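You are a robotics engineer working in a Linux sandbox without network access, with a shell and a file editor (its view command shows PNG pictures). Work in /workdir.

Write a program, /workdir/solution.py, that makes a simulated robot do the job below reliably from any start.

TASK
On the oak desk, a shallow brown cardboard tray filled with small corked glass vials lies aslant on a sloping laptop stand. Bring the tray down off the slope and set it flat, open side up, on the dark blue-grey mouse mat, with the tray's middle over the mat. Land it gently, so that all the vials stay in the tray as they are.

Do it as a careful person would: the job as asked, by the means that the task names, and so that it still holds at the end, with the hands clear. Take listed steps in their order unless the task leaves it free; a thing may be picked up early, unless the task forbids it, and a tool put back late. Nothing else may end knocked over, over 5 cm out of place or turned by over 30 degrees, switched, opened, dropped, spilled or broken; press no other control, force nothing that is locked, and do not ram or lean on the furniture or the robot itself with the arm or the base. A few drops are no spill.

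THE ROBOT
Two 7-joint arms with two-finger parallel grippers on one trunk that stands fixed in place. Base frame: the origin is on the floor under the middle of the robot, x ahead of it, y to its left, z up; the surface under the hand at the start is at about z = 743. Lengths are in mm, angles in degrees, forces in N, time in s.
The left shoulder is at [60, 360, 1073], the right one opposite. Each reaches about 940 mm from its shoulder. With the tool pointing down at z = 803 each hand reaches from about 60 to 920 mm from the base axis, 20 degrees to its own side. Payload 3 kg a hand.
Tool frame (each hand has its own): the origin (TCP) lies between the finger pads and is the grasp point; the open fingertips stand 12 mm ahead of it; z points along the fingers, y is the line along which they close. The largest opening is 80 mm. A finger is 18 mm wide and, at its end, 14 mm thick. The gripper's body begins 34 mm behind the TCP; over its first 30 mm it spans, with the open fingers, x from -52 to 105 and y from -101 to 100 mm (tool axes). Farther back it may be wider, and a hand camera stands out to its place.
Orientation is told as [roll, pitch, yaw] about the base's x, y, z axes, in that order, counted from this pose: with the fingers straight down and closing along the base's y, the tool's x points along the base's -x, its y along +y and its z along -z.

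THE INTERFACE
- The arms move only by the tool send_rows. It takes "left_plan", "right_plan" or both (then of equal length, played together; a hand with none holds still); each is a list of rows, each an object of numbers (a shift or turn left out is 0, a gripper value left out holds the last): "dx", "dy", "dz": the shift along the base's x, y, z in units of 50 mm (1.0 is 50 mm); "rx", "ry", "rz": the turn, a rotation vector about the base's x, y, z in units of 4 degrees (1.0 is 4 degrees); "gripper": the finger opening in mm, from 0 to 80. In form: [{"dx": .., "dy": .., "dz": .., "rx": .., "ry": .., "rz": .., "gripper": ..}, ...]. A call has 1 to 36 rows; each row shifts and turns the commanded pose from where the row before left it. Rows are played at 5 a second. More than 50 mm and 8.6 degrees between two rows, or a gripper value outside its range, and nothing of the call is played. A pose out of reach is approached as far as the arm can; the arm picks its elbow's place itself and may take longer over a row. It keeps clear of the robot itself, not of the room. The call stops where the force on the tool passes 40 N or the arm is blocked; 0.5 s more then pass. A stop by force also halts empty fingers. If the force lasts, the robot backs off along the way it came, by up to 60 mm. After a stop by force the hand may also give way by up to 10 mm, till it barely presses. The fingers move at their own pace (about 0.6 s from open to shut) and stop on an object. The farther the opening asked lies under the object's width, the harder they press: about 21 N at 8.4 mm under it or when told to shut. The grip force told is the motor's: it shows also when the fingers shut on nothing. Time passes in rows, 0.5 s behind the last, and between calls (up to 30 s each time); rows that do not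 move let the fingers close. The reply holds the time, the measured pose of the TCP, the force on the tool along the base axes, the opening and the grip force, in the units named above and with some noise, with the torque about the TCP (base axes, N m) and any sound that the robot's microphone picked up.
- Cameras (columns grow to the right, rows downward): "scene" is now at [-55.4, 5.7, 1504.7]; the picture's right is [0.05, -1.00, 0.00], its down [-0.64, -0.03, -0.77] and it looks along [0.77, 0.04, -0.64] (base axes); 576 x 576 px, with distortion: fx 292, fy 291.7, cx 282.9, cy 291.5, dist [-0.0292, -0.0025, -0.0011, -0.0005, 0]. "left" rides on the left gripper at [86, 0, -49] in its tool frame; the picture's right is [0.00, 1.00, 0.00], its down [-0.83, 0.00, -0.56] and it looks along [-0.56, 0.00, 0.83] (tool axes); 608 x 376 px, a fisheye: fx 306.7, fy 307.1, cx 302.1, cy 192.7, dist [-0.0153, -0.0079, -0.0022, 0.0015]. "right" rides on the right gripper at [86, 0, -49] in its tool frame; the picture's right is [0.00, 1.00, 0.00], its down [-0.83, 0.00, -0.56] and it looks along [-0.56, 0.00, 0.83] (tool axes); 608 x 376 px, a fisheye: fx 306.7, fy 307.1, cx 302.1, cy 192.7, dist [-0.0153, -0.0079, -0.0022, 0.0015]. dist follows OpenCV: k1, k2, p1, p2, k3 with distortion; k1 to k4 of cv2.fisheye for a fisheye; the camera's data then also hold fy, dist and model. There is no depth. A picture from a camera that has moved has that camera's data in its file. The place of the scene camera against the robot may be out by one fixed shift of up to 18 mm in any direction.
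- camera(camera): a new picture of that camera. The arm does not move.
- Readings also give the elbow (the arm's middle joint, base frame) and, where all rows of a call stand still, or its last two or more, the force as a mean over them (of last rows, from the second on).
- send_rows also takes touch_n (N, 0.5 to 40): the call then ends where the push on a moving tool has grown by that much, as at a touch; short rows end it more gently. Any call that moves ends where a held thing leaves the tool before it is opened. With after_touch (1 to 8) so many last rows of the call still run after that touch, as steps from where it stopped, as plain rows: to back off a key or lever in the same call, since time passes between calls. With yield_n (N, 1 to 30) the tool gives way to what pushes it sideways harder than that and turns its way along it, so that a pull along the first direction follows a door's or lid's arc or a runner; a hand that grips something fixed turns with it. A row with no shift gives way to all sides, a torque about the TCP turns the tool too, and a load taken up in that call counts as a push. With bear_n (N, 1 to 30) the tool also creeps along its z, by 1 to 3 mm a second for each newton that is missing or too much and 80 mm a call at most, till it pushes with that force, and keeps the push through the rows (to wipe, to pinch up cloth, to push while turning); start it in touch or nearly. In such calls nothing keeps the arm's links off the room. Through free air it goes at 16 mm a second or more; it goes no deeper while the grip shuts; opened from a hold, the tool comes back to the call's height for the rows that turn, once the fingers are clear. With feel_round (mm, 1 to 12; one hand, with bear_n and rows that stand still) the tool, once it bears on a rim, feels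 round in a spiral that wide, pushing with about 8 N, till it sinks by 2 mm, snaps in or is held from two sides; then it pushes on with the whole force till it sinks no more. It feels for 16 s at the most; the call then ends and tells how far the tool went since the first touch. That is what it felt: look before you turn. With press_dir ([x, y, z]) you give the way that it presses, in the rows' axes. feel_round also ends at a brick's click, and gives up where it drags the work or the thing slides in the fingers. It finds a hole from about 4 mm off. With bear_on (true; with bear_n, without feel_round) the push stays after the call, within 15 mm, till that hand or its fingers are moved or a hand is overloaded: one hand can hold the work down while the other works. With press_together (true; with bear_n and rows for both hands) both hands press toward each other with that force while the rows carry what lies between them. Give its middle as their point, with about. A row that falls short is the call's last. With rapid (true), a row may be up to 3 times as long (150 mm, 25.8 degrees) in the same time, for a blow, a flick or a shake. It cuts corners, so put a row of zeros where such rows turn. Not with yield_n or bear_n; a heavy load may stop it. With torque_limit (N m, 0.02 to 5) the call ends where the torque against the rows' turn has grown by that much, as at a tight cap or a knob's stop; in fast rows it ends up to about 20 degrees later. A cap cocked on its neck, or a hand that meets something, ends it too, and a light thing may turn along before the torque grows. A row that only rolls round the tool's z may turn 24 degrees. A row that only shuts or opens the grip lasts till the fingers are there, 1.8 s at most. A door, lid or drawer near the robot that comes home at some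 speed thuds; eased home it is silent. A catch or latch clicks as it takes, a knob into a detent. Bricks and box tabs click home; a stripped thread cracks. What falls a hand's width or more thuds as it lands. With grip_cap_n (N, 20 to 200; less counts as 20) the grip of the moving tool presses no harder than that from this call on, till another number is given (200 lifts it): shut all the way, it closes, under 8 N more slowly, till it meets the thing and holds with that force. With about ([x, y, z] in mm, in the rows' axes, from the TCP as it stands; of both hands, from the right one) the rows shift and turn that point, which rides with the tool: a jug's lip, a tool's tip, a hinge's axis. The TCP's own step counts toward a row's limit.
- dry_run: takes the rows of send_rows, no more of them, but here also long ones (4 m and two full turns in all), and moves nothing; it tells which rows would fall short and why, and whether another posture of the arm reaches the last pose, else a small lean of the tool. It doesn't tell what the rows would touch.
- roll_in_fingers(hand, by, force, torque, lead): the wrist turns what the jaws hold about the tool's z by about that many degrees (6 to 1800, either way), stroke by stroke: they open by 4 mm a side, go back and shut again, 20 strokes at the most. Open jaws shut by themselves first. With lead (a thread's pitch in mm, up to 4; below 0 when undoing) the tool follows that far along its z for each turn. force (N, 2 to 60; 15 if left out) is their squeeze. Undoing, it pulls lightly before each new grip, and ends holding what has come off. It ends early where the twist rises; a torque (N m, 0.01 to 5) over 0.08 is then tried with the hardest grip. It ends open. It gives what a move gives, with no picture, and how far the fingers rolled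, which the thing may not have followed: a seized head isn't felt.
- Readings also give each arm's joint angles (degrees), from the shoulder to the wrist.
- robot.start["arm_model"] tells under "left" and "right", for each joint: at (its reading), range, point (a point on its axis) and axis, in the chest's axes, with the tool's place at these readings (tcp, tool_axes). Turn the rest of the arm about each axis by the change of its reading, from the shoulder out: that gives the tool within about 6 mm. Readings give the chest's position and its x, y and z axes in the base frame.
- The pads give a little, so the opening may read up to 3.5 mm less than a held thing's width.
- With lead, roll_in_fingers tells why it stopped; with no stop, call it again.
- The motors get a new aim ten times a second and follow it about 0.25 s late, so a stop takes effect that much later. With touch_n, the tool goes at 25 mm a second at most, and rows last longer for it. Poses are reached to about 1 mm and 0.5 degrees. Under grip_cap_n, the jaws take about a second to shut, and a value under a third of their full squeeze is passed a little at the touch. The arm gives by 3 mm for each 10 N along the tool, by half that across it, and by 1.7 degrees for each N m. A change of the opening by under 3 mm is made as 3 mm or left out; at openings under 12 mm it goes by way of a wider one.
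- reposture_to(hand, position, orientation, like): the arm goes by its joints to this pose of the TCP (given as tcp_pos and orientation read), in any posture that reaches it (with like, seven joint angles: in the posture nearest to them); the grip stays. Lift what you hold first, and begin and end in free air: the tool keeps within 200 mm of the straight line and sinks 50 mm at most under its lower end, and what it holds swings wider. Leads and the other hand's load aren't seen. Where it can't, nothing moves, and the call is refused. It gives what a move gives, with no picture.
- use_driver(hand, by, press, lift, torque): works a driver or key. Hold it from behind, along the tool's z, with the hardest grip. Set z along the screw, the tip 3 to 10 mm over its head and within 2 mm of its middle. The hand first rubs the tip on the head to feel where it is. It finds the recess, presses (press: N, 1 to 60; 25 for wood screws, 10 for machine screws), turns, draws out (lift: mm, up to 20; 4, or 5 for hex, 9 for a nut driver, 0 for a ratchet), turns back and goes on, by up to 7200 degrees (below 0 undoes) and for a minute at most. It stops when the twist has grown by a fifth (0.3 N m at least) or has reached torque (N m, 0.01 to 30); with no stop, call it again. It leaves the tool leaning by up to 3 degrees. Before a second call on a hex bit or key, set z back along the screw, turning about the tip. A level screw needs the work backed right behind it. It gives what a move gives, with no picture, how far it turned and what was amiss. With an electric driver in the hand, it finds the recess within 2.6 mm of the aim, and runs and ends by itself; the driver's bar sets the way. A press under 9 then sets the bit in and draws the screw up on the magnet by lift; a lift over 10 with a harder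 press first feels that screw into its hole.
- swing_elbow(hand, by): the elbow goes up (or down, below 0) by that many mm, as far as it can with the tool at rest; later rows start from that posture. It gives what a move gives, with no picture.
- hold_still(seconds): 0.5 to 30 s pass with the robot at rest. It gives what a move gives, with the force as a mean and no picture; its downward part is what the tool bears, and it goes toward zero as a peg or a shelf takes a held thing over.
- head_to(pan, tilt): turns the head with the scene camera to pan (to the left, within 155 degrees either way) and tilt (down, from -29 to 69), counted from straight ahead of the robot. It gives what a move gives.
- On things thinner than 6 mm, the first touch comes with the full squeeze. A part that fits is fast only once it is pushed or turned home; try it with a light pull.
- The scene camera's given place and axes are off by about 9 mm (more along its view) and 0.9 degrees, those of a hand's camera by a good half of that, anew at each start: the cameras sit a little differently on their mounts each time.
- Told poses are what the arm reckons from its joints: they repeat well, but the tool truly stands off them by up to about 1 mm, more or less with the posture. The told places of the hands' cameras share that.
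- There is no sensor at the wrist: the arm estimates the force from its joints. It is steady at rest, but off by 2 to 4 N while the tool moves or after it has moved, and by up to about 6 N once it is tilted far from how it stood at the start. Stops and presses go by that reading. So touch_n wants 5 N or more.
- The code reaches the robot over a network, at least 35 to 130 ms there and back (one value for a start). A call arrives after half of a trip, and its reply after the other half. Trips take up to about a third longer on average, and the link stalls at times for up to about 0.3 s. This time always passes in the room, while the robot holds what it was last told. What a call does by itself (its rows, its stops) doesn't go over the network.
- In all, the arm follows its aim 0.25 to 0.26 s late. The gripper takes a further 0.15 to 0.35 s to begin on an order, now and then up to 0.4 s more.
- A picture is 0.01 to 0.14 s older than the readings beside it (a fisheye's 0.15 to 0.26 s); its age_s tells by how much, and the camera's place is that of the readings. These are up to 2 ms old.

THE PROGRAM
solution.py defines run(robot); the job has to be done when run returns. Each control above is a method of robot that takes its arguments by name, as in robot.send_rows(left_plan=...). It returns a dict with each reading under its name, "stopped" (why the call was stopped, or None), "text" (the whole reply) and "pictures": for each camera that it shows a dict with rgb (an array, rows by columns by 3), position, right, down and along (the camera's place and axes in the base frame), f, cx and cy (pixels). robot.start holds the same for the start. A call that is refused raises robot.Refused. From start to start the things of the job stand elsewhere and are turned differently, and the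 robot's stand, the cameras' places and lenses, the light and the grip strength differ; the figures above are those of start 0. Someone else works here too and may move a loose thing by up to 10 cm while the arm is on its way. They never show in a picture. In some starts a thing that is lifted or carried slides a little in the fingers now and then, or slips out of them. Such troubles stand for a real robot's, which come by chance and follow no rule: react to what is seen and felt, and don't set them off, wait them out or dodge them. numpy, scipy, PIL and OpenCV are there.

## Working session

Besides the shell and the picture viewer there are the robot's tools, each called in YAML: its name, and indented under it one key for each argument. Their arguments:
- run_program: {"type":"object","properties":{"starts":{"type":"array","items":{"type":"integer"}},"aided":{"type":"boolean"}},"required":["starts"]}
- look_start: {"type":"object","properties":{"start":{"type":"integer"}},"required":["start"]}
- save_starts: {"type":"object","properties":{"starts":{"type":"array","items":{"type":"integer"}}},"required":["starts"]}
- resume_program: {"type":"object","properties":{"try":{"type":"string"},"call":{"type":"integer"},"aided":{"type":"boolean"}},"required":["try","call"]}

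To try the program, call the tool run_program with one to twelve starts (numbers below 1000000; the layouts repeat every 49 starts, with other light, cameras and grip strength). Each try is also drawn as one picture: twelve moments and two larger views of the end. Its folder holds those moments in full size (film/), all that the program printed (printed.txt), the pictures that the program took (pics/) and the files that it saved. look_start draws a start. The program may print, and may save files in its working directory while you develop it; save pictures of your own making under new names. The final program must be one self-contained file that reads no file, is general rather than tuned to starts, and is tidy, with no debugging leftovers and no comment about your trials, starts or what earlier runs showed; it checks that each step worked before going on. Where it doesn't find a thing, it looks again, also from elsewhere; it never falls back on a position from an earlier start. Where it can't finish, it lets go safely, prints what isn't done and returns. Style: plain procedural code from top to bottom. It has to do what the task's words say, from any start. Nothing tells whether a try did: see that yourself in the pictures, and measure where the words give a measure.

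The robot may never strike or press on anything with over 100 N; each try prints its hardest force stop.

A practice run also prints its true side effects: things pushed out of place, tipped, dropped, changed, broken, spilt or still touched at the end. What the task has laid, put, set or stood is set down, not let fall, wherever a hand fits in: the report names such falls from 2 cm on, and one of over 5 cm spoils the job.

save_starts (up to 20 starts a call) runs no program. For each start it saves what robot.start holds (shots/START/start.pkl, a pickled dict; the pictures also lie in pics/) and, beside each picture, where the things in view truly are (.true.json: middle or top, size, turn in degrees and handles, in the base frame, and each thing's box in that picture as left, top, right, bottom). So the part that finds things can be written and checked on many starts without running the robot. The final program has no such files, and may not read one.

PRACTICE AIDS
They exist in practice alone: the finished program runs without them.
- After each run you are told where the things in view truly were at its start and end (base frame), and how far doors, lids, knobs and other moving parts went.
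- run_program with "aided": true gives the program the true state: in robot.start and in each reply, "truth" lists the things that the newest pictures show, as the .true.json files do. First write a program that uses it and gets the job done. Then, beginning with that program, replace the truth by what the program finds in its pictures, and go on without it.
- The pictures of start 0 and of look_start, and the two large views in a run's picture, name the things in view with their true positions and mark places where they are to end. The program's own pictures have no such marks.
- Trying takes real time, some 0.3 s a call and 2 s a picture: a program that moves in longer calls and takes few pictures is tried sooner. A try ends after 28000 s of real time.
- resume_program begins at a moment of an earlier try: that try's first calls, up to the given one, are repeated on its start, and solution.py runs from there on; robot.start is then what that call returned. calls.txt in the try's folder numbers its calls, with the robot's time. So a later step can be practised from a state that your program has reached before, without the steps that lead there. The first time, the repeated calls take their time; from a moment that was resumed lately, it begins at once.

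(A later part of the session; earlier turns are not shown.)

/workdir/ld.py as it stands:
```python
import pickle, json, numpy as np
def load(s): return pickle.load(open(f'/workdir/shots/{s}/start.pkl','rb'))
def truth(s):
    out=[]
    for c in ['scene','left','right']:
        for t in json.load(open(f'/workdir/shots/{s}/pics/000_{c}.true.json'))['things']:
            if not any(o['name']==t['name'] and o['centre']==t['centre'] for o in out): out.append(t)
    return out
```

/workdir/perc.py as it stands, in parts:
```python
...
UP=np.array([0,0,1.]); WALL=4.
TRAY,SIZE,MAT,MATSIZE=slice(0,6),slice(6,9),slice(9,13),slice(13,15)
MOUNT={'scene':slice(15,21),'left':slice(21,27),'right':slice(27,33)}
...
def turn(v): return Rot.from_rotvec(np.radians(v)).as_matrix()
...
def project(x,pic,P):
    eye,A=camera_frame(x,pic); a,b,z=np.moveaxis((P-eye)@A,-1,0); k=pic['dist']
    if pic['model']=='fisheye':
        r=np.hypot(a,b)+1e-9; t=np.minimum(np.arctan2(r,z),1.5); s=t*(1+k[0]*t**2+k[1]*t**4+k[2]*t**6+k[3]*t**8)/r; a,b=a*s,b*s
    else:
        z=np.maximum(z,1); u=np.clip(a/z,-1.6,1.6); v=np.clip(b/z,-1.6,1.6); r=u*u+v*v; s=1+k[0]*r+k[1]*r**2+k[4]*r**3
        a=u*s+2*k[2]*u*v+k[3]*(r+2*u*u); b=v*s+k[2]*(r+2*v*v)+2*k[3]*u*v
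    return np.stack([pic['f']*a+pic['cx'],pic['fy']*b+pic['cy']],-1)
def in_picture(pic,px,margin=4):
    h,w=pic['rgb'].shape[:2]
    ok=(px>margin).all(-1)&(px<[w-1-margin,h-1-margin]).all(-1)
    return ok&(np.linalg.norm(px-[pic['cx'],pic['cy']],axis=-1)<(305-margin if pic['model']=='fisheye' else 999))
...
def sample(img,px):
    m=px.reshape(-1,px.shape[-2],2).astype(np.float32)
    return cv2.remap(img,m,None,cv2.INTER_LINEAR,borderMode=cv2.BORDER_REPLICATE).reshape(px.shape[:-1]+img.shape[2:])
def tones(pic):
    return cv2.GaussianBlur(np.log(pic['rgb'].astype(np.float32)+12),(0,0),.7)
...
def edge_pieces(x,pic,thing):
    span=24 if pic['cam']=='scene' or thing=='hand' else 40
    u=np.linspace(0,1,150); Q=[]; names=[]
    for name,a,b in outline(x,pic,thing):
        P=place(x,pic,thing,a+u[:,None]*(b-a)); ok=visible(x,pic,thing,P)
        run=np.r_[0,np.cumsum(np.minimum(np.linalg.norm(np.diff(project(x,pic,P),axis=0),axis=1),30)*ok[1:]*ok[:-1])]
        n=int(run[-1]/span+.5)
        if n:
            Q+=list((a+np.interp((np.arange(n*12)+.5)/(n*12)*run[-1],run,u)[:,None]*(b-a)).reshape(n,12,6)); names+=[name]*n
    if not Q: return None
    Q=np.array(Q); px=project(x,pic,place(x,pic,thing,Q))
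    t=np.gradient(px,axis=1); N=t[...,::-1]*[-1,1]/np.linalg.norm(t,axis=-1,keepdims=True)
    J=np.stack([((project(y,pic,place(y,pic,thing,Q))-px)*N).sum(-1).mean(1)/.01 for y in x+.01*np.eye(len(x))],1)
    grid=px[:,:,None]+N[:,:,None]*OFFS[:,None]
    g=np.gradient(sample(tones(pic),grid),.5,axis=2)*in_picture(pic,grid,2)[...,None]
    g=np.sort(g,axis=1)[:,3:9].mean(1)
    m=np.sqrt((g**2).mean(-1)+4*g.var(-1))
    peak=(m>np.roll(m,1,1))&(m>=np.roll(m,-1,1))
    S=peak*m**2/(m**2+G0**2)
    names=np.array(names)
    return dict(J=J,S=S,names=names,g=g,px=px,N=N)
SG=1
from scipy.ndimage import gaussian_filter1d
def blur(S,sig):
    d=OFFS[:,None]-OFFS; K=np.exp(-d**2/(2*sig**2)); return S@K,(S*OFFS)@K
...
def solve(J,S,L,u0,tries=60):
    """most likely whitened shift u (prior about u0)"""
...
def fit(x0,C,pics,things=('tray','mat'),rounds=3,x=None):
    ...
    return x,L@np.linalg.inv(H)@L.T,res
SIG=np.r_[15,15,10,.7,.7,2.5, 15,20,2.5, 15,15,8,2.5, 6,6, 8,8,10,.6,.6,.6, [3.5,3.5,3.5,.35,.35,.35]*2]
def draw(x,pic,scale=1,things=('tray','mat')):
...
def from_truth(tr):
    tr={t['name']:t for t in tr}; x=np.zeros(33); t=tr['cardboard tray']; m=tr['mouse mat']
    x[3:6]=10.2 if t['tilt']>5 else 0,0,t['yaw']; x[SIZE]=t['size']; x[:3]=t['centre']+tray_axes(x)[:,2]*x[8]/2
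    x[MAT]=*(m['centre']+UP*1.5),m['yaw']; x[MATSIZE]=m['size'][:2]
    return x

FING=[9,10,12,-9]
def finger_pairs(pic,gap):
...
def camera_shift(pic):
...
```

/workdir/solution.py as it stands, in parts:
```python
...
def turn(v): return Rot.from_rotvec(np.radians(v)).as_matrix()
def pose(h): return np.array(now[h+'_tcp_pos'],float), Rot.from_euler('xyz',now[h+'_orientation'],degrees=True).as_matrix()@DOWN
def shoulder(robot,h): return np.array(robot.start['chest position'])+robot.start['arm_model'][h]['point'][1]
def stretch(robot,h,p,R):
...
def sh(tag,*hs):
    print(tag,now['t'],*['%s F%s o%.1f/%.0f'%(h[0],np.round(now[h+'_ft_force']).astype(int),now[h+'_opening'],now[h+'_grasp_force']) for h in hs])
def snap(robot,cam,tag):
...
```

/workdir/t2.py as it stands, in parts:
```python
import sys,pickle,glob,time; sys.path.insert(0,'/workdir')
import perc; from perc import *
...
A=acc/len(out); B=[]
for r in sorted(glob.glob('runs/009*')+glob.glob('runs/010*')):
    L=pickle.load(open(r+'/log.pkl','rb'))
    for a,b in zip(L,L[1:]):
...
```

View /tmp/a.png

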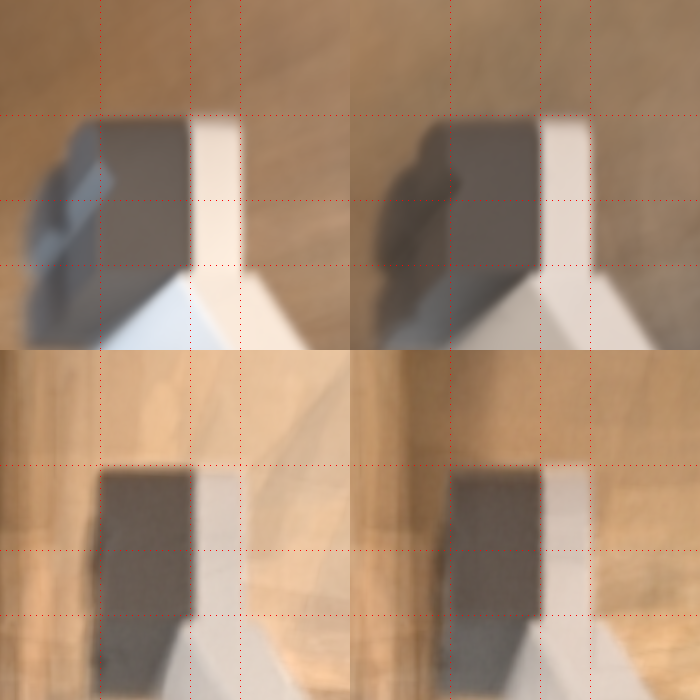

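```bash
cd /workdir
sed -i 's/^FING=\[9,10,12,-9\]/FING=[8.5,9.1,9.6,-5.7]/; s/\[3.5,3.5,3.5,.35,.35,.35\]\*2/[.5,.7,1.2,.35,.35,.35]*2/; s/8,8,10,.6,.6,.6/8,8,12,.6,.6,.6/' perc.py
cat > t3.py <<'E'
import sys,pickle,glob,time; sys.path.insert(0,'/workdir')
import perc; from perc import *
np.set_printoptions(precision=1,suppress=True,linewidth=200)
stats={}; back=[]
for r in sorted(glob.glob('runs/009*')+glob.glob('runs/010*')):
    L=pickle.load(open(r+'/log.pkl','rb'))
    xt=from_truth(L[0]['truth']); x0=xt.copy()
    n=[i for i,p in enumerate(L) if p['tag'].endswith('shut')][0]
    pics=L[:n]
    for h in('left','right'): x0[MOUNT[h]][:3]=np.median([camera_shift(p)[0] for p in L if p['cam']==h and p['opening']>70 and p['tag']!='x'],0)
    x,C,res=fit(x0,np.diag(SIG**2),pics)
    print(r[5:],(x-xt)[:15],x[15:21],x[24:27],x[30:33])
    pickle.dump(x,open(r+'/x.pkl','wb'))
    for p in pics:
        for t in('tray','mat'):
            e=edge_pieces(x,p,t)
            if not e: continue
            m=np.sqrt((e['g']**2).mean(-1)+4*e['g'].var(-1))
            for nm,g,mm in zip(e['names'],e['g'],m):
                j=94+mm[94:99].argmax(); k=('scene' if p['cam']=='scene' else 'near' if 'near' in p['tag'] else 'hand',nm)
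                pk=(mm>np.roll(mm,1))&(mm>=np.roll(mm,-1))
                stats.setdefault(k,[]).append((mm[j],g[j].mean(),pk[94:99].any(),np.median(mm[pk]) if pk.any() else 0,pk.mean()))
np.set_printoptions(precision=3)
for k in sorted(stats):
    a=np.array(stats[k]); print(*k,len(a),'mag',np.percentile(a[:,0],[10,25,50,75]),'pos frac %.2f'%(a[:,1]>0).mean(),'peak %.2f'%a[:,2].mean(),'bg %.3f dens %.2f'%(np.median(a[:,3]),a[:,4].mean()))
E
OMP_NUM_THREADS=1 python t3.py
```

```text
009_start10 [ 0.3 -0.4 -1.2  0.3 -0.2 -0.4  0.1 -0.5  0.9  0.3 -1.3 -2.3  0.5 -0.1 -0.3] [ -3.5 -21.9  13.5   0.1   0.3  -0.7] [-0.3  0.2 -0. ] [-0.4  0.2 -0.2]
009_start20 [ 0.1 -0.6 -2.4  0.4 -0.   0.   0.8 -0.1  0.4 -1.2 -0.3 -2.6  0.3  0.1 -0.2] [-4.3 -5.4 -3.1 -1.   0.6  0. ] [ 0.5 -0.4 -0.1] [-0.1  0.3  0.2]
009_start46 [-0.9  0.2  0.5 -0.   0.2  0.1 -1.1 -0.4  0.2  0.5  0.3 -0.9  0.4 -0.4 -0.6] [-8.5 -8.5 -9.5  0.3 -0.3 -0.1] [-0.4  0.2 -0.2] [ 0.1  0.4 -0.3]
010_start10 [ 0.4  0.1 -1.3  0.  -0.1 -0.3 -0.3  0.2  0.4 -0.3 -0.1 -1.7  0.5 -0.7 -1.1] [ -1.5 -26.5  14.6  -0.2   0.2  -0.6] [-0.3  0.2 -0. ] [-0.5  0.3 -0.2]
010_start11 [-1.6  2.6  1.8 -0.   0.2  0.3 -1.3 -0.4 -0.2  0.1  2.5 -0.2  0.6 -1.8 -2.3] [-7.5 -4.7 -4.5  0.2  0.7  0.3] [ 0.   0.1 -0.3] [-0.1  0.1 -0.4]
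010_start19 [-1.8  0.1  2.2  0.1 -0.   0.3 -1.4 -0.8  0.3 -1.5  0.8  2.5 -0.4 -1.2 -1.5] [ -2.7 -17.   15.5  -0.4   0.5   0.2] [ 0.1  0.2 -0. ] [ 0.   0.1 -0.2]
010_start23 [ 1.  -1.2 -0.4  0.  -0.2  0.1  1.5 -4.1  0.4 -0.3 -0.1 -0.8  0.7 -0.2 -1.4] [ -4.6  -2.7 -16.5  -0.5   0.4   1.6] [-0.6 -0.  -0.3] [ 0.6 -0.2 -0.2]
010_start33 [ 0.   0.2  1.2  0.1 -0.1  0.3  0.4 -0.3 -0.6 -0.5 -1.   1.1  0.3 -1.   0.1] [ -0.4  -2.5 -20.    0.1   0.3  -0.4] [-0.1  0.2 -0.5] [ 0.1  0.2 -0.1]
010_start9 [-1.9  0.3  2.7  0.1 -0.   0.5 -1.2 -1.9 -0.  -0.6  0.2  3.2  0.3 -2.5 -2.5] [ -4.9 -13.7  -9.7   0.4   0.1  -0.1] [-0.2 -0.1  0.5] [ 0.  -0.   0.9]
hand floor 480 mag [0.035 0.052 0.074 0.107] pos frac 0.14 peak 0.89 bg 0.011 dens 0.17
hand foot 195 mag [0.041 0.048 0.077 0.151] pos frac 0.33 peak 0.99 bg 0.008 dens 0.18
hand inner 786 mag [0.071 0.104 0.185 0.389] pos frac 0.92 peak 0.95 bg 0.010 dens 0.17
hand mat 398 mag [0.218 0.229 0.243 0.256] pos frac 0.97 peak 1.00 bg 0.006 dens 0.18
hand outer 785 mag [0.053 0.08  0.112 0.208] pos frac 0.35 peak 0.91 bg 0.011 dens 0.17
near floor 15 mag [0.036 0.059 0.078 0.141] pos frac 0.07 peak 1.00 bg 0.011 dens 0.18
near foot 7 mag [0.099 0.136 0.156 0.165] pos frac 0.14 peak 1.00 bg 0.008 dens 0.19
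near inner 76 mag [0.068 0.157 0.247 0.301] pos frac 0.87 peak 0.99 bg 0.008 dens 0.16
near mat 59 mag [0.218 0.235 0.255 0.284] pos frac 0.93 peak 1.00 bg 0.004 dens 0.18
near outer 74 mag [0.049 0.08  0.124 0.317] pos frac 0.55 peak 0.96 bg 0.008 dens 0.16
scene floor 118 mag [0.043 0.059 0.074 0.097] pos frac 0.03 peak 0.99 bg 0.022 dens 0.19
scene foot 88 mag [0.196 0.25  0.353 0.509] pos frac 0.05 peak 0.99 bg 0.015 dens 0.17
scene inner 252 mag [0.056 0.08  0.114 0.216] pos frac 0.35 peak 0.98 bg 0.018 dens 0.18
scene mat 206 mag [0.235 0.254 0.27  0.281] pos frac 0.89 peak 1.00 bg 0.010 dens 0.18
scene outer 252 mag [0.06  0.082 0.121 0.243] pos frac 0.31 peak 0.98 bg 0.018 dens 0.18
```

```bash
cd /workdir && python - <<'E'
s=open('perc.py').read()
s=s.replace("G0=.02","G0=.04").replace("8,8,12,.6,.6,.6","10,12,14,.6,.6,.6")
s=s.replace("""    names=np.array(names)
""","""    names=np.array(names)
    sign=np.array([{'mat':1,'inner':pic['cam']!='scene','floor':-1}.get(n,0) for n in names])
    S*=np.where(g.mean(-1)*sign[:,None]<0,.5,1)
""")
s+='''
CELL=3.
def search(x,pic,origin,reach,yaws,slope,size,slack,look,core,rim):
    """scores of rectangles in sloping planes through origin"""
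    img=np.dstack([tones(pic),look]); n=int((reach+max(size)/2+40)/CELL); axis=CELL*np.arange(-n,n+1)
    X,Y=np.meshgrid(axis,axis); w,l=np.rint(np.array(size)/CELL).astype(int); k=2*int(slack/CELL)+1; found=[]
    for yaw in yaws:
        T=Rot.from_euler('xyz',[slope,0,yaw],degrees=True).as_matrix()
        P=origin+X[...,None]*T[:,0]+Y[...,None]*T[:,1]; px=project(x,pic,P); v=sample(img,px); seen=in_picture(pic,px)
        score=0
        for across,half,length in ((1,w//2,l),(0,l//2,w)):
            box=lambda a,b: (a,b) if across else (b,a)
            g=cv2.blur(np.gradient(v[...,:3],axis=across)*seen[...,None],box(1,21))
            m=(g**2).mean(-1)+4*g.var(-1)
            line=cv2.blur(m/(m+GS**2),box(1,length-25))
            line=cv2.dilate(line-.7*cv2.blur(line,box(15,1)),np.ones(box(k,1)[::-1]))
            score=score+np.sqrt(np.roll(line,half,across).clip(0))+np.sqrt(np.roll(line,-half,across).clip(0))
        mean=lambda s: cv2.blur(v[...,3]*seen,(int(w*s),int(l*s)))
        fill=(mean(core)-mean(rim))*rim**2/(rim**2-core**2)
        total=(score+fill)*(np.hypot(X,Y)<reach); i=np.unravel_index(total.argmax(),X.shape)
        found.append((total[i],P[i],yaw,score[i],fill[i]))
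    return sorted(found,key=lambda f:-f[0])
GS=.04
def redness(pic): t=tones(pic); return t[...,0]-t[...,2]
def speckle(pic):
    g=tones(pic).mean(-1); a=cv2.GaussianBlur(g,(0,0),1)
    xx,yy,xy=[cv2.Sobel(a,-1,i,j) for i,j in ((2,0),(0,2),(1,1))]
    spot=np.sqrt(np.clip(xx*yy-xy**2,0,None))
    return np.tanh(spot/.1)
'''
open('perc.py','w').write(s)
E
cat > t4.py <<'E'
import sys,pickle,glob,time; sys.path.insert(0,'/workdir')
import perc; from perc import *
from ld import *
from PIL import Image
np.set_printoptions(precision=0,suppress=True,linewidth=200)
ims=[]
for r in ['009_start10','009_start46','010_start33']:
    p=pickle.load(open('runs/'+r+'/log.pkl','rb'))[0]
    ims.append(np.hstack([p['rgb'][100:450],np.dstack([(redness(p)*150+80).clip(0,255)]*3)[100:450],np.dstack([speckle(p)*255]*3)[100:450]]))
Image.fromarray(np.vstack(ims).astype(np.uint8)).save('/tmp/a.png')
E
python t4.py
```

```text
(no output)
```

View /tmp/a.png

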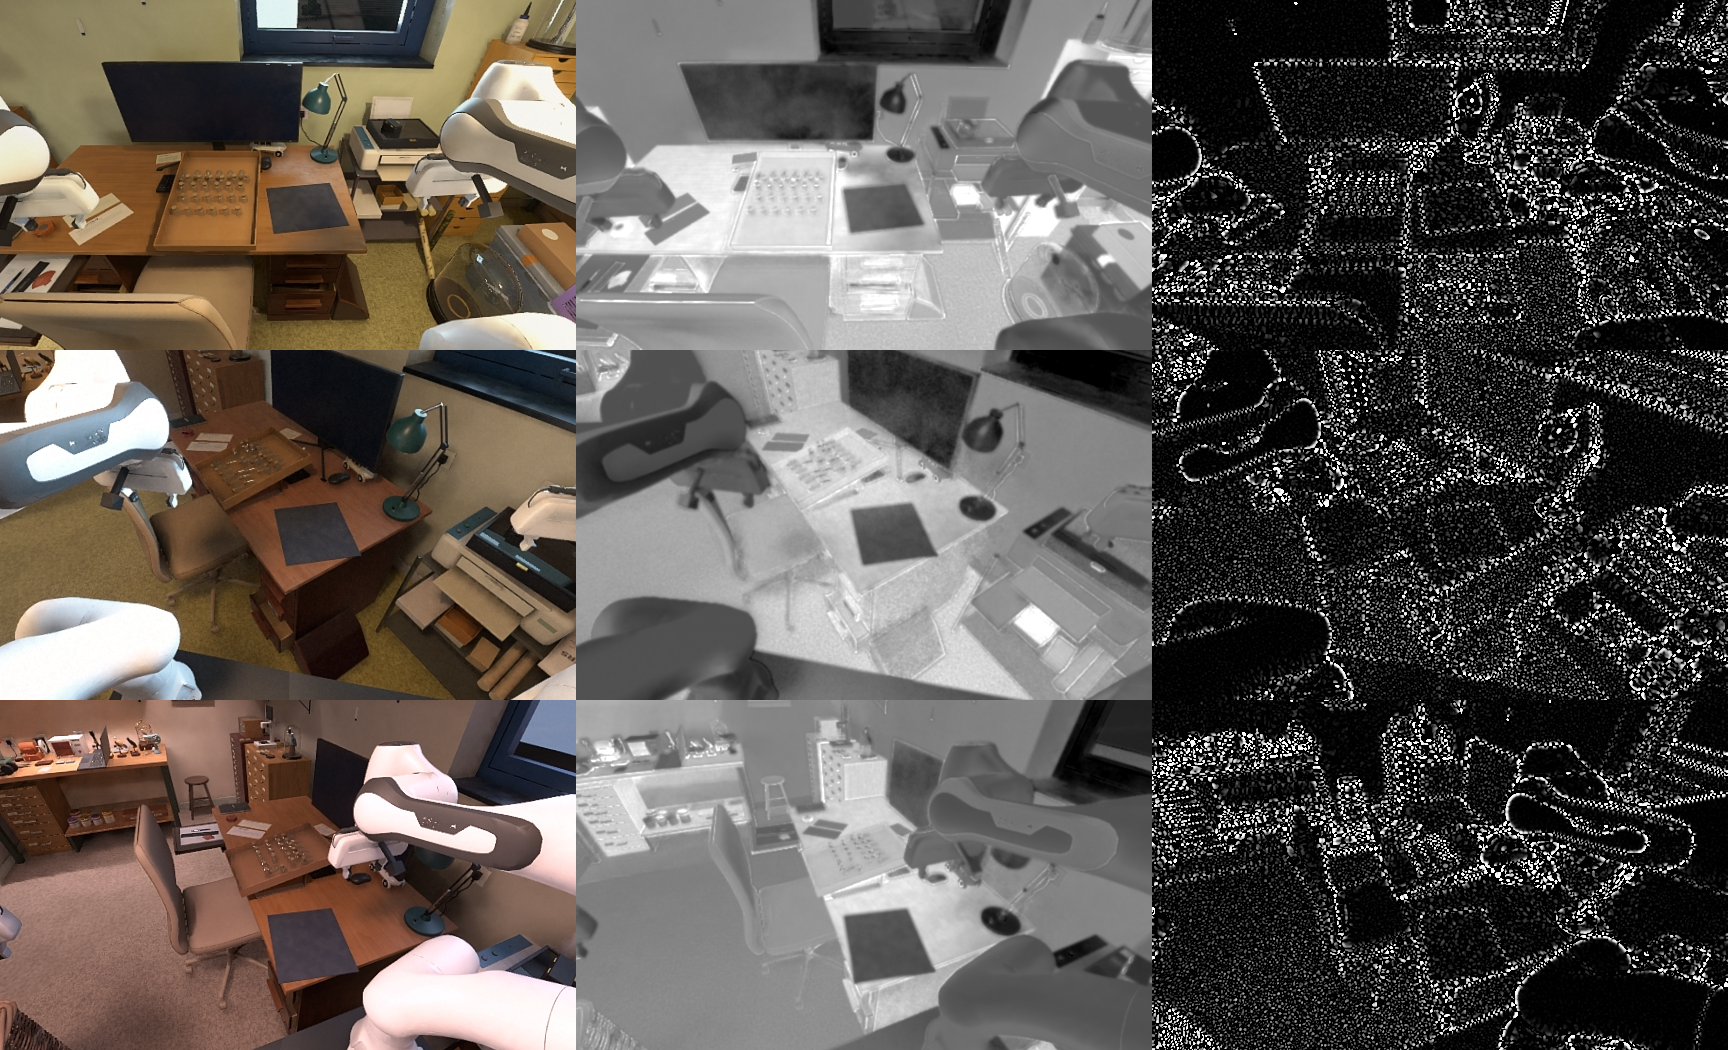

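```bash
cd /workdir && python - <<'E'
s=open('perc.py').read()
s=s[:s.index("def speckle")]
s=s.replace("def search(x,pic,origin,reach,yaws,slope,size,slack,look,core,rim):","def search(x,pic,origin,reach,yaws,slope,size,slack,looks):")
s=s.replace("img=np.dstack([tones(pic),look]);","img=tones(pic);").replace("v[...,:3]","v")
s=s.replace("""        mean=lambda s: cv2.blur(v[...,3]*seen,(int(w*s),int(l*s)))
        fill=(mean(core)-mean(rim))*rim**2/(rim**2-core**2)
""","""        fill=sum(cv2.blur(sample(look,px)*seen,(int(w*share),int(l*share))) for look,share in looks)
""")
s+='''
def find_mat(x,pic,near,reach):
    red=redness(pic)
    return search(x,pic,near,reach,np.arange(0,180,4),0,x[MATSIZE],12,[(-10*red,.95),(10*red,1.3)])
def find_tray(x,pic,near,reach,yaws):
    red=redness(pic); k=np.ones((9,9)); ground=cv2.morphologyEx(red,cv2.MORPH_CLOSE,k)
    a=np.linspace(0,6.28,60); ring=x[9:12]+230*np.c_[np.cos(a),np.sin(a),0*a]
    wood=np.percentile(sample(red,project(x,pic,ring)),70); grey=np.median(sample(red,project(x,pic,(ring+2*x[9:12])/3)))
    brown=np.clip((ground-grey)/(wood-grey)*3-1.2,0,1).astype(np.float32)
    spots=np.clip((ground-red)/(wood-grey)*5,0,1).astype(np.float32)*brown
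    return search(x,pic,near,reach,yaws,10,x[6:8],24,[(2*brown,1),(4*spots,.6),(-3*spots,.9)])
'''
open('perc.py','w').write(s)
E
cat > t4.py <<'E'
import sys,pickle,glob,time; sys.path.insert(0,'/workdir')
import perc; from perc import *
from ld import *
from multiprocessing import Pool
cv2.setNumThreads(1)
np.set_printoptions(precision=0,suppress=True,linewidth=200)
def one(s):
    if isinstance(s,int): p=dict(load(s)['pictures']['scene'],cam='scene'); xt=from_truth(truth(s))
    else: p=pickle.load(open(s+'/log.pkl','rb'))[0]; xt=from_truth(p['truth'])
    x=np.zeros(33); x[SIZE]=330,420,40; x[MATSIZE]=270,300
    t=time.time(); f=find_mat(x,p,np.array([600,0,745.]),550); x[9:12]=f[0][1]; x[12]=f[0][2]
    o='%s mat %.1f %.1f %s y%d '%(str(s)[-8:],f[0][3],f[0][4],(x[9:11]-xt[9:11]),(x[12]-xt[12]+90)%180-90); t1=time.time()
    f=find_tray(x,p,x[9:12]+UP*128,600,np.arange(-200,20,3)); b=f[0]
    alt=[g for g in f if np.linalg.norm(g[1]-b[1])>80 or abs(g[2]-b[2])>10][0]
    d=b[1]-p['position']; c=p['position']+d*(x[11]+128-p['position'][2])/d[2]
    return o+'tray %.1f %.1f %s y%d margin %.2f %.0f/%.0fs'%(b[3],b[4],c[:2]-xt[:2],(b[2]-xt[5]+180)%360-180,b[0]-alt[0],t1-t,time.time()-t1)
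with Pool(2) as P: print('\n'.join(P.map(one,list(range(0,49,2))+sorted(glob.glob('runs/009*')+glob.glob('runs/010*')))))
E
OMP_NUM_THREADS=1 python t4.py
```

```text
0 mat 3.1 4.3 [-26. -22.] y1 tray 2.2 2.2 [  52. -199.] y133 margin 0.02 3/6s
2 mat 3.2 3.1 [21. 14.] y-2 tray 2.6 2.9 [28. 30.] y1 margin 0.56 3/6s
4 mat 3.2 3.8 [-5. -8.] y1 tray 2.8 2.6 [-2. -9.] y1 margin 0.59 3/6s
6 mat 3.1 3.8 [11. -1.] y-1 tray 2.4 2.5 [-125.    9.] y91 margin 0.06 3/6s
8 mat 3.1 3.0 [5. 4.] y1 tray 2.4 2.2 [-33. -17.] y1 margin 0.44 3/6s
10 mat 3.1 3.0 [-38.   9.] y1 tray 3.0 2.8 [-48.  -8.] y-1 margin 0.35 3/6s
12 mat 3.1 3.9 [-3. -5.] y1 tray 2.4 2.3 [-93. -12.] y-2 margin 0.00 3/6s
14 mat 3.1 3.4 [ 28. -32.] y-2 tray 2.3 2.6 [ 80. -55.] y2 margin 0.20 3/6s
16 mat 3.1 3.7 [ 5. -1.] y-1 tray 2.4 2.4 [-23.  -0.] y0 margin 0.25 3/6s
18 mat 3.1 4.6 [ 0. 13.] y0 tray 2.3 2.1 [-109. -117.] y1 margin 0.26 3/6s
20 mat 3.0 3.6 [28. -5.] y2 tray 2.4 2.4 [-94.  -2.] y93 margin 0.04 3/6s
22 mat 3.2 3.8 [-21. -13.] y-2 tray 2.7 2.4 [-26.  -1.] y0 margin 0.56 3/6s
24 mat 3.0 3.9 [11. 21.] y-2 tray 2.3 2.2 [169. -64.] y-1 margin 0.11 3/6s
26 mat 3.2 3.7 [-18.   7.] y0 tray 2.8 2.4 [-22.  18.] y0 margin 0.52 3/6s
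28 mat 3.2 3.9 [-5. -2.] y-1 tray 2.8 2.8 [-50. -14.] y-1 margin 0.68 3/6s
30 mat 3.1 4.2 [-7. 14.] y2 tray 2.7 2.6 [-23.  19.] y-1 margin 0.62 3/6s
32 mat 3.1 3.5 [-5. 13.] y1 tray 2.5 2.3 [-87.  22.] y2 margin 0.30 3/6s
34 mat 3.2 3.8 [ 10. -36.] y0 tray 2.7 2.4 [-20. -65.] y0 margin 0.34 3/6s
36 mat 2.9 5.1 [-29.   9.] y2 tray 2.4 2.5 [-81.  14.] y0 margin 0.25 3/6s
38 mat 3.1 4.8 [-15.   1.] y1 tray 2.7 2.4 [-85. -41.] y1 margin 0.56 3/6s
40 mat 3.1 3.8 [29.  7.] y2 tray 2.8 2.8 [35. 33.] y0 margin 0.67 2/6s
42 mat 2.9 2.7 [19. 10.] y0 tray 2.5 2.1 [-27. -29.] y1 margin 0.28 3/6s
44 mat 3.0 3.6 [ 8. 24.] y1 tray 2.2 2.4 [ -38. -131.] y68 margin 0.05 3/6s
46 mat 3.0 3.1 [ -7. -17.] y2 tray 2.7 3.0 [-53. -32.] y0 margin 0.69 2/6s
48 mat 3.2 3.2 [ 9. 10.] y0 tray 2.5 2.7 [-47.  -6.] y-1 margin 0.49 3/6s
_start10 mat 3.1 3.0 [-38.   9.] y1 tray 3.0 2.9 [-43.  10.] y-1 margin 0.49 3/6s
_start20 mat 3.0 3.7 [28. -5.] y2 tray 2.4 2.6 [52.  9.] y0 margin 0.14 3/6s
_start46 mat 3.1 3.1 [ -7. -17.] y2 tray 2.6 3.0 [-49. -31.] y0 margin 0.59 3/6s
_start10 mat 3.1 3.0 [-38.   9.] y1 tray 3.0 2.9 [-43.  10.] y-1 margin 0.49 2/6s
_start11 mat 3.0 4.1 [-10.   7.] y2 tray 2.5 2.6 [-64. -28.] y-1 margin 0.57 3/6s
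_start19 mat 3.2 3.9 [4. 9.] y-1 tray 2.8 2.5 [15. 33.] y2 margin 0.73 3/6s
_start23 mat 3.2 3.2 [12. -9.] y2 tray 2.7 2.6 [31.  3.] y4 margin 0.53 2/6s
_start33 mat 3.0 3.4 [11. -1.] y1 tray 2.5 2.5 [5. 9.] y1 margin 0.32 2/6s
0_start9 mat 3.2 4.0 [-21.  -5.] y-1 tray 2.8 2.8 [-38.  13.] y1 margin 0.88 2/6s
```

```bash
cd /workdir
for r in runs/009_start{20,46} runs/010_start{10,11,19,23,9}; do echo $r; grep -E '\||^shut|^lift l|^low |^pull ' $r/printed.txt | cut -c1-150; done; python - <<'E'
import pickle
st=pickle.load(open('/workdir/shots/0/start.pkl','rb'))
print({k:v for k,v in st['arm_model']['right'].items() if k in('range','point')})
E
```

```text
runs/009_start20
shut 35.1 r F[-1  0  1] o3.8/21
pull 41.0 r F[ 1  1 -3] o3.8/21
shut 52.8 l F[ 0  1 -1] o3.8/20
low 60.8 l F[ 1 -1 -1] o3.8/20 r F[-2  0  0] o4.2/21
low cardbo [ 569 -345  787] y-175 t2 [760 813] mouse  [ 555 -346  756] y6 t0 [754 757]
runs/009_start46
shut 35.5 l F[ 1 -1  1] o3.8/20
pull 41.3 l F[ 1  1 -4] o3.8/20
shut 55.6 r F[ 1 -1  3] o3.8/20
shut 71.1 l F[ 1 -1 -1] o3.8/20
low 79.8 l F[ 3 -3 -2] o3.8/20 r F[-1  1 -2] o3.8/21
low cardbo [683  54 787] y-137 t1 [763 811] mouse  [683  54 755] y110 t0 [753 756]
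runs/010_start10
shut 33.4 l F[1 0 2] o4.3/24
shut 47.1 r F[ 0 -2  2] o3.9/24
low 58.8 l F[-1  1 -2] o4.3/24 r F[ 1 -1 -2] o3.9/24
low cardbo [ 753 -183  772] y-94 t1 [747 797]
2 0|0 1|1 1|2 0|1 3|6 6|
runs/010_start11
shut 34.8 l F[2 1 2] o4.0/37
pull 41.0 l F[ 0  2 -4] o4.0/37
shut 53.5 r F[2 0 0] o4.0/37
shut 69.2 l F[ 1  3 -2] o3.6/37
low 77.1 l F[ 0  3 -1] o3.6/37 r F[ 2  1 -4] o4.0/37
low cardbo [711  97 780] y-135 t1 [756 804]
-1 0|-1 0|-1 0|0 1|1 1|5 3|10 6|
runs/010_start19
shut 31.7 l F[ 1 -2  1] o3.6/32
shut 43.5 r F[1 1 1] o3.9/32
low 56.0 l F[ 1  0 -4] o3.6/32 r F[ 0 -1  0] o3.8/32
low cardbo [ 435 -114  783] y-142 t1 [761 804]
3 -2|0 -1|1 -1|3 -3|5 -1|9 8|
runs/010_start23
shut 33.9 r F[1 1 1] o4.2/38
pull 39.9 r F[ 3  0 -4] o4.2/38
shut 49.8 l F[1 1 0] o4.0/38
low 56.7 l F[ 2  1 -3] o4.0/38 r F[ 0 -2 -1] o4.2/38
low cardbo [ 534 -197  787] y-174 t1 [763 810]
1 -1|2 -3|1 0|2 0|6 1|8 0|6 4|6 10|
runs/010_start9
shut 30.9 l F[1 1 2] o3.9/28
shut 43.1 r F[-1  0  0] o4.0/28
low 54.9 l F[ 1  0 -2] o3.9/28 r F[ 0  0 -4] o4.2/28
low cardbo [450  12 773] y-129 t1 [747 799]
-1 1|0 0|0 0|0 2|-1 3|4 9|10 10|
{'range': [[-164.0, 164.0], [-99.0, 99.0], [-164.0, 164.0], [6.0, 174.0], [-164.0, 164.0], [-33.0, 179.0], [-209.0, 119.0]], 'point': [[60.0, -360.0, 0.0], [60.0, -360.0, 0.0], [115.3, -344.0, 310.7], [190.5, -313.6, 295.8], [524.3, -176.9, 140.4], [524.3, -176.9, 140.4], [605.6, -143.1, 33.4]]}
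```

```bash
cd /workdir && cat > t5.py <<'E'
import sys,pickle,glob,time; sys.path.insert(0,'/workdir')
import perc; from perc import *
from PIL import Image
ims=[]
for r in ['009_start46','010_start10','010_start19','010_start23','010_start33','010_start9']:
    L=pickle.load(open('runs/'+r+'/log.pkl','rb')); x=pickle.load(open('runs/'+r+'/x.pkl','rb'))
    E=turn(UP*x[5]); X,Y=np.meshgrid(np.arange(0,700,2.5),np.arange(550,-350,-2.5))
    P=np.r_[x[:2],x[11]]+X[...,None]*E[:,0]+Y[...,None]*E[:,1]
    p=L[0]; px=project(x,p,P); red=sample(redness(p),px)
    ims.append(np.vstack([255*(sample(p['rgb'],px)/255.)**.6,np.dstack([(red*150+80).clip(0,255)]*3)]))
Image.fromarray(np.hstack(ims).astype(np.uint8)).save('/tmp/a.png')
E
python t5.py
```

```text
(no output)
```

View /tmp/a.png

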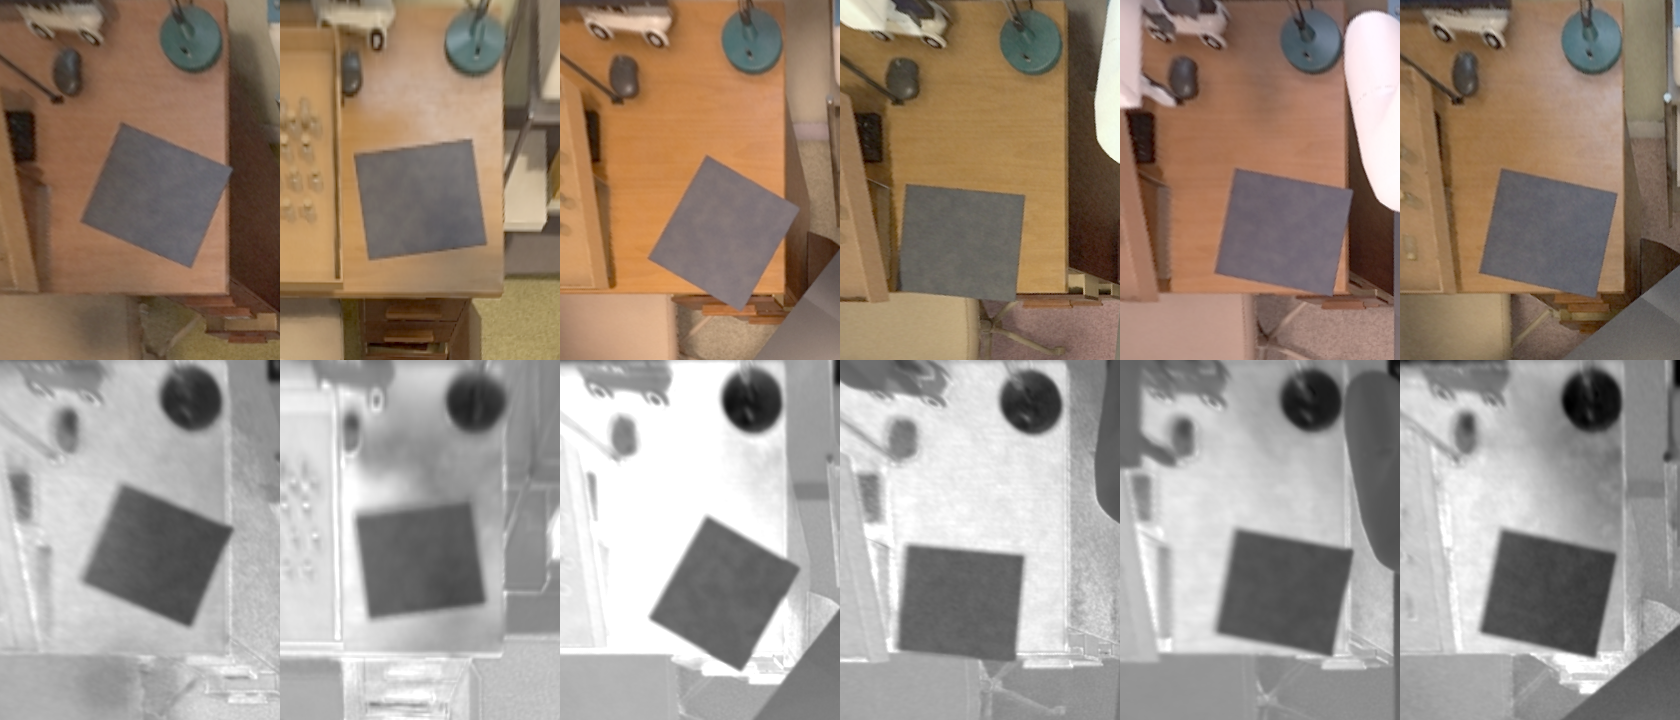

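```bash
cd /workdir && cat > main.py <<'E'
"""Carry the tray of vials from the laptop stand to the mouse mat, with both hands.

The tray and the mat are found by fitting their edges in the scene and hand
cameras. The right hand pinches the wall that faces the mat, the left hand the
low wall; where one of them cannot reach, the other first draws the tray nearer.

Tray frame: origin in the middle of the rim, x toward the mat, y up the slope.
"""
import cv2
import numpy as np
from scipy.ndimage import gaussian_filter1d
from scipy.spatial.transform import Rotation

HANDS = ('left', 'right')
UP = np.array([0., 0., 1.])
TOOL_DOWN = np.diag([-1., 1., -1.])
PARK = {'left': np.array([330., 430., 1280.]), 'right': np.array([330., -430., 1280.])}
HAND_CAMERA = np.array([86., 0., -49.])
NEAR_REACH, FAR_REACH = 240, 697    # shoulder to wrist
ROBOT_FRONT = 156                   # x of the front edge of the robot's own table
WALL = 4.                           # thickness of the cardboard
BITE = 10.                          # the TCP grips this far below the rim
GAP = 14                            # finger opening on the way over a wall

# All that the pictures tell is one vector: tray pose (place, slope, roll, yaw) and size,
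# mat pose (place, yaw) and size, and how each camera sits on its mount (shift, turn).
TRAY, SIZE, MAT, MAT_SIZE = slice(0, 6), slice(6, 9), slice(9, 13), slice(13, 15)
MOUNT = {'scene': slice(15, 21), 'left': slice(21, 27), 'right': slice(27, 33)}
NOMINAL = np.r_[np.zeros(6), 330, 420, 40, 0, 0, 745, 0, 270, 300, np.zeros(18)]
SPREAD = np.r_[25, 25, 12, 1.5, 1.5, 3, 16, 20, 2.5, 20, 20, 8, 3, 6, 6,
               10, 12, 14, .6, .6, .6, [.5, .7, 1.2, .35, .35, .35] * 2]
LIES = ((10, 128), (0, 40))         # slope and rim height on the stand, and on the desk
OFFSETS = np.arange(-48, 48.1, .5)  # pixels searched across an edge
CONTRAST = .04                      # change of log colour per pixel at a faint edge

now = {}      # latest readings
world = {}    # 'x': the vector above, 'cov': its covariance, 'rest', 'clutter': see survey
holding = {}  # hand: the wall that it holds
dice = np.random.default_rng(0)


class Trouble(Exception):
    """A step did not work."""


# ---------------------------------------------------------------- geometry

def turn(degrees):
    return Rotation.from_rotvec(degrees, degrees=True).as_matrix()


def turn_between(start, end):
    return Rotation.from_matrix(end @ start.T).as_rotvec(degrees=True)


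def euler(angles):
    return Rotation.from_euler('xyz', angles, degrees=True).as_matrix()


def tray_pose(x):
    return x[:3].copy(), euler(x[3:6])


def tool_pose(hand):
    return np.array(now[hand + '_tcp_pos'], float), euler(now[hand + '_orientation']) @ TOOL_DOWN


def rectangle(size, count=12):
    """Points round a level rectangle."""
    corners = np.array([[1, 1], [-1, 1], [-1, -1], [1, -1], [1, 1]]) * size[:2] / 2
    flat = np.vstack([np.linspace(a, b, count) for a, b in zip(corners, corners[1:])])
    return np.c_[flat, np.zeros(len(flat))]


def depth_inside(points, centre, axes, size):
    """How far each point lies inside a rectangle; below zero outside."""
    return (size[:2] / 2 - abs((points - centre) @ axes)[..., :2]).min(-1)


# ---------------------------------------------------------------- pictures

def prepare(pic, camera):
    tones = cv2.GaussianBlur(np.log(np.asarray(pic['rgb'], np.float32) + 12), (0, 0), .7)
    pic = dict(pic, camera=camera, tones=tones, red=tones[..., 0] - tones[..., 2],
               axes=np.column_stack([pic['right'], pic['down'], pic['along']]))
    if camera in HANDS:
        pic.update(tool=tool_pose(camera), opening=now[camera + '_opening'])
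    return pic


def picture(robot, camera):
    return prepare(robot.camera(camera=camera)['pictures'][camera], camera)


def camera_pose(x, pic):
    mount, axes = x[MOUNT[pic['camera']]], pic['axes']
    pivot = pic['tool'][0] if 'tool' in pic else np.array(pic['position'])
    askew = axes @ turn(mount[3:]) @ axes.T
    return pivot + askew @ (pic['position'] - pivot) + axes @ mount[:3], askew @ axes


def project(x, pic, points):
    eye, axes = camera_pose(x, pic)
    a, b, z = np.moveaxis((points - eye) @ axes, -1, 0)
    k = pic['dist']
    if pic['model'] == 'fisheye':
        r = np.hypot(a, b) + 1e-9
        angle = np.minimum(np.arctan2(r, z), 1.5)
        scale = angle * np.polyval([k[3], k[2], k[1], k[0], 1], angle ** 2) / r
        a, b = a * scale, b * scale
    else:
        u, v = (np.clip(c / np.maximum(z, 1), -1.6, 1.6) for c in (a, b))
        r = u * u + v * v
        scale = np.polyval([k[4], k[1], k[0], 1], r)
        a = u * scale + 2 * k[2] * u * v + k[3] * (r + 2 * u * u)
        b = v * scale + 2 * k[3] * u * v + k[2] * (r + 2 * v * v)
    return np.stack([pic['f'] * a + pic['cx'], pic['fy'] * b + pic['cy']], -1)


def sample(image, pixels):
    grid = pixels.reshape(-1, pixels.shape[-2], 2).astype(np.float32)
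    values = cv2.remap(image, grid, None, cv2.INTER_LINEAR, borderMode=cv2.BORDER_REPLICATE)
    return values.reshape(pixels.shape[:-1] + image.shape[2:])


def in_picture(pic, pixels):
    height, width = pic['red'].shape
    u, v = pixels[..., 0], pixels[..., 1]
    inside = (u > 3) & (u < width - 4) & (v > 3) & (v < height - 4)
    if pic['model'] == 'fisheye':
        inside &= np.hypot(u - pic['cx'], v - pic['cy']) < width / 2 - 3
    return inside


def behind_fingers(x, pic, points):
    if 'tool' not in pic:
        return np.zeros(points.shape[:-1], bool)
    (tcp, axes), eye = pic['tool'], camera_pose(x, pic)[0]
    start, ray = (eye - tcp) @ axes, (points - eye) @ axes
    hit = start + ray * (9 - start[0]) / np.minimum(ray[..., :1], -1e-6)
    return (hit[..., 2] < 12) & (abs(hit[..., 1]) > pic['opening'] / 2 - 10)


def behind_tray(x, pic, points):
    (centre, axes), eye = tray_pose(x), camera_pose(x, pic)[0]
    start, ray = (eye - centre) @ axes, (points - eye) @ axes
    hits = [start + ray * (z - start[2]) / np.minimum(ray[..., 2:], -1e-6) for z in (0, -x[8])]
    return (abs(np.array(hits)[..., :2]) < x[6:8] / 2 + 8).all(-1).any(0)


def camera_shift(pics):
    """How far a hand camera is off its place, from where it sees the black finger pads."""
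    face, back, tip, base = 8.5, 9.1, 9.6, -5.7
    shift = np.zeros(3)
    for step, count, d in ((1.2, 14, 1.2), (.3, 7, .5)):
        pairs = [((face, back + d, z), (face, back - d, z)) for z in np.linspace(base + 2, tip - 2, 8)]
        pairs += [((u, back + d, base - d), (u, back - 1.4 * d, base)) for u in np.linspace(-6, 7, 5)]
        pairs += [((face, y, tip + d), (face, y, tip - d)) for y in (2, 5, 8)]
        shifts = shift + step * (np.indices([2 * count + 1] * 3).reshape(3, -1).T - count)
        score = 0
        for pic in pics:
            finger = np.reshape(pairs, (-1, 3)) + [0, pic['opening'] / 2, 0]
            points = pic['tool'][0] + np.vstack([finger, finger * [1, -1, 1]]) @ pic['tool'][1].T
            grey = sample(pic['tones'].mean(-1), project(NOMINAL, pic, points - (shifts @ pic['axes'].T)[:, None]))
            score = score + np.tanh((grey[:, ::2] - grey[:, 1::2]) / .6).mean(1)
        shift = shifts[score.argmax()]
    return shift


# ---------------------------------------------------------------- rough search

def find_rectangles(x, pic, origin, reach, yaws, slope, size, drops, slack, looks):
    """The best rectangles near origin, as (score, centre, yaw), by their edges and their filling.

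    The outline is looked for at each of drops below the plane. Each of looks is an
    image and the share of the rectangle over which its mean adds to the score.
    """
    cell = 4.
    count = int((reach + max(size) * .65) / cell)
    across, along = np.meshgrid(*[cell * np.arange(-count, count + 1)] * 2)
    cells = np.rint(np.array(size) / cell).astype(int)
    found = []
    for yaw in yaws:
        axes = euler([slope, 0, yaw])
        plane = origin + across[..., None] * axes[:, 0] + along[..., None] * axes[:, 1]
        lines = [0, 0]
        for drop in drops:
            pixels = project(x, pic, plane - drop * axes[:, 2])
            seen, tones = in_picture(pic, pixels), sample(pic['tones'], pixels)
            for i in (0, 1):
                order = 1 - 2 * i
                change = cv2.blur(np.gradient(tones, axis=1 - i) * seen[..., None], (1, 17)[::order])
                power = edge_strength(change) ** 2
                line = cv2.blur(power / (power + CONTRAST ** 2), (1, cells[1 - i] - 19)[::order])
                lines[i] = lines[i] + (line - .7 * cv2.blur(line, (11, 1)[::order])) / len(drops)
        score = sum(cv2.blur(sample(image, pixels) * seen, tuple(map(int, cells * share))) for image, share in looks)
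        for i in (0, 1):
            line = cv2.dilate(lines[i], np.ones((1, 2 * int(slack / cell) + 1)[::1 - 2 * i])).clip(0) ** .5
            score = score + np.roll(line, cells[i] // 2, 1 - i) + np.roll(line, -(cells[i] // 2), 1 - i)
        best = np.unravel_index((score * (np.hypot(across, along) < reach)).argmax(), score.shape)
        found.append((score[best], plane[best], yaw))
    distinct = []
    for one in sorted(found, key=lambda f: -f[0]):
        if all(np.linalg.norm(one[1] - other[1]) > 50 or abs(one[2] - other[2]) > 9 for other in distinct):
            distinct.append(one)
    return distinct[:3]


def mat_guesses(x, pic, origin, reach):
    """Vectors with the mat wherever a patch of its size is less red than all round it."""
    looks = [(-10 * pic['red'], .95), (10 * pic['red'], 1.3)]
    found = find_rectangles(x, pic, origin, reach, range(0, 180, 4), 0, x[MAT_SIZE], [0], 12, looks)
    return [(score, np.r_[x[:9], centre, yaw, x[13:]]) for score, centre, yaw in found]


def tray_guesses(x, pic, wood, grey):
    """Vectors with the tray wherever a brown box near the mat has spots in its middle."""
    ground = cv2.morphologyEx(pic['red'], cv2.MORPH_CLOSE, np.ones((9, 9)))
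    brown = np.clip((ground - grey) / (wood - grey) * 3 - 1.2, 0, 1)
    spots = np.clip((ground - pic['red']) / (wood - grey) * 5, 0, 1) * brown
    looks = [(2 * brown, 1), (4 * spots, .6), (-3 * spots, .9)]
    eye, guesses = camera_pose(x, pic)[0], []
    for slope, height in LIES:
        origin = x[9:12] + UP * height
        for score, centre, yaw in find_rectangles(x, pic, origin, 580, range(-200, -16, 4), slope,
                                                  x[6:8], [0, x[8] - 2], 22, looks):
            centre = eye + (centre - eye) * (origin[2] - eye[2]) / (centre[2] - eye[2])
            guesses.append((score, np.r_[centre, slope, 0, yaw, x[6:]]))
    return sorted(guesses, key=lambda g: -g[0])


def wood_and_grey(x, pic, image):
    """The image's value on the desk round the mat, and on the mat."""
    ring = rectangle(x[MAT_SIZE]) @ turn(UP * x[12]).T
    outside, inside = (sample(image, project(x, pic, x[9:12] + ring * k)) for k in (1.3, .6))
    return float(np.percentile(outside, 65)), float(np.median(inside))


def clutter_behind_mat(x, pic):
    """Points of the desk behind the mat where something dark stands."""
    across, along = np.meshgrid(np.arange(-240, 101, 5.), np.arange(120, 400, 5.))
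    points = x[9:12] + np.dstack([across, along, 0 * along]) @ turn(UP * x[5]).T
    light = sample(pic['tones'][..., 0], project(x, pic, points))
    dark = (light < cv2.morphologyEx(light, cv2.MORPH_CLOSE, np.ones((35, 35))) - .45) & ~behind_tray(x, pic, points)
    dark &= depth_inside(points, x[9:12], turn(UP * x[12]), x[MAT_SIZE]) < -12
    return points[cv2.morphologyEx(dark.astype(np.uint8), cv2.MORPH_OPEN, np.ones((2, 2))) > 0]


# ---------------------------------------------------------------- edge fit

def edge_strength(change):
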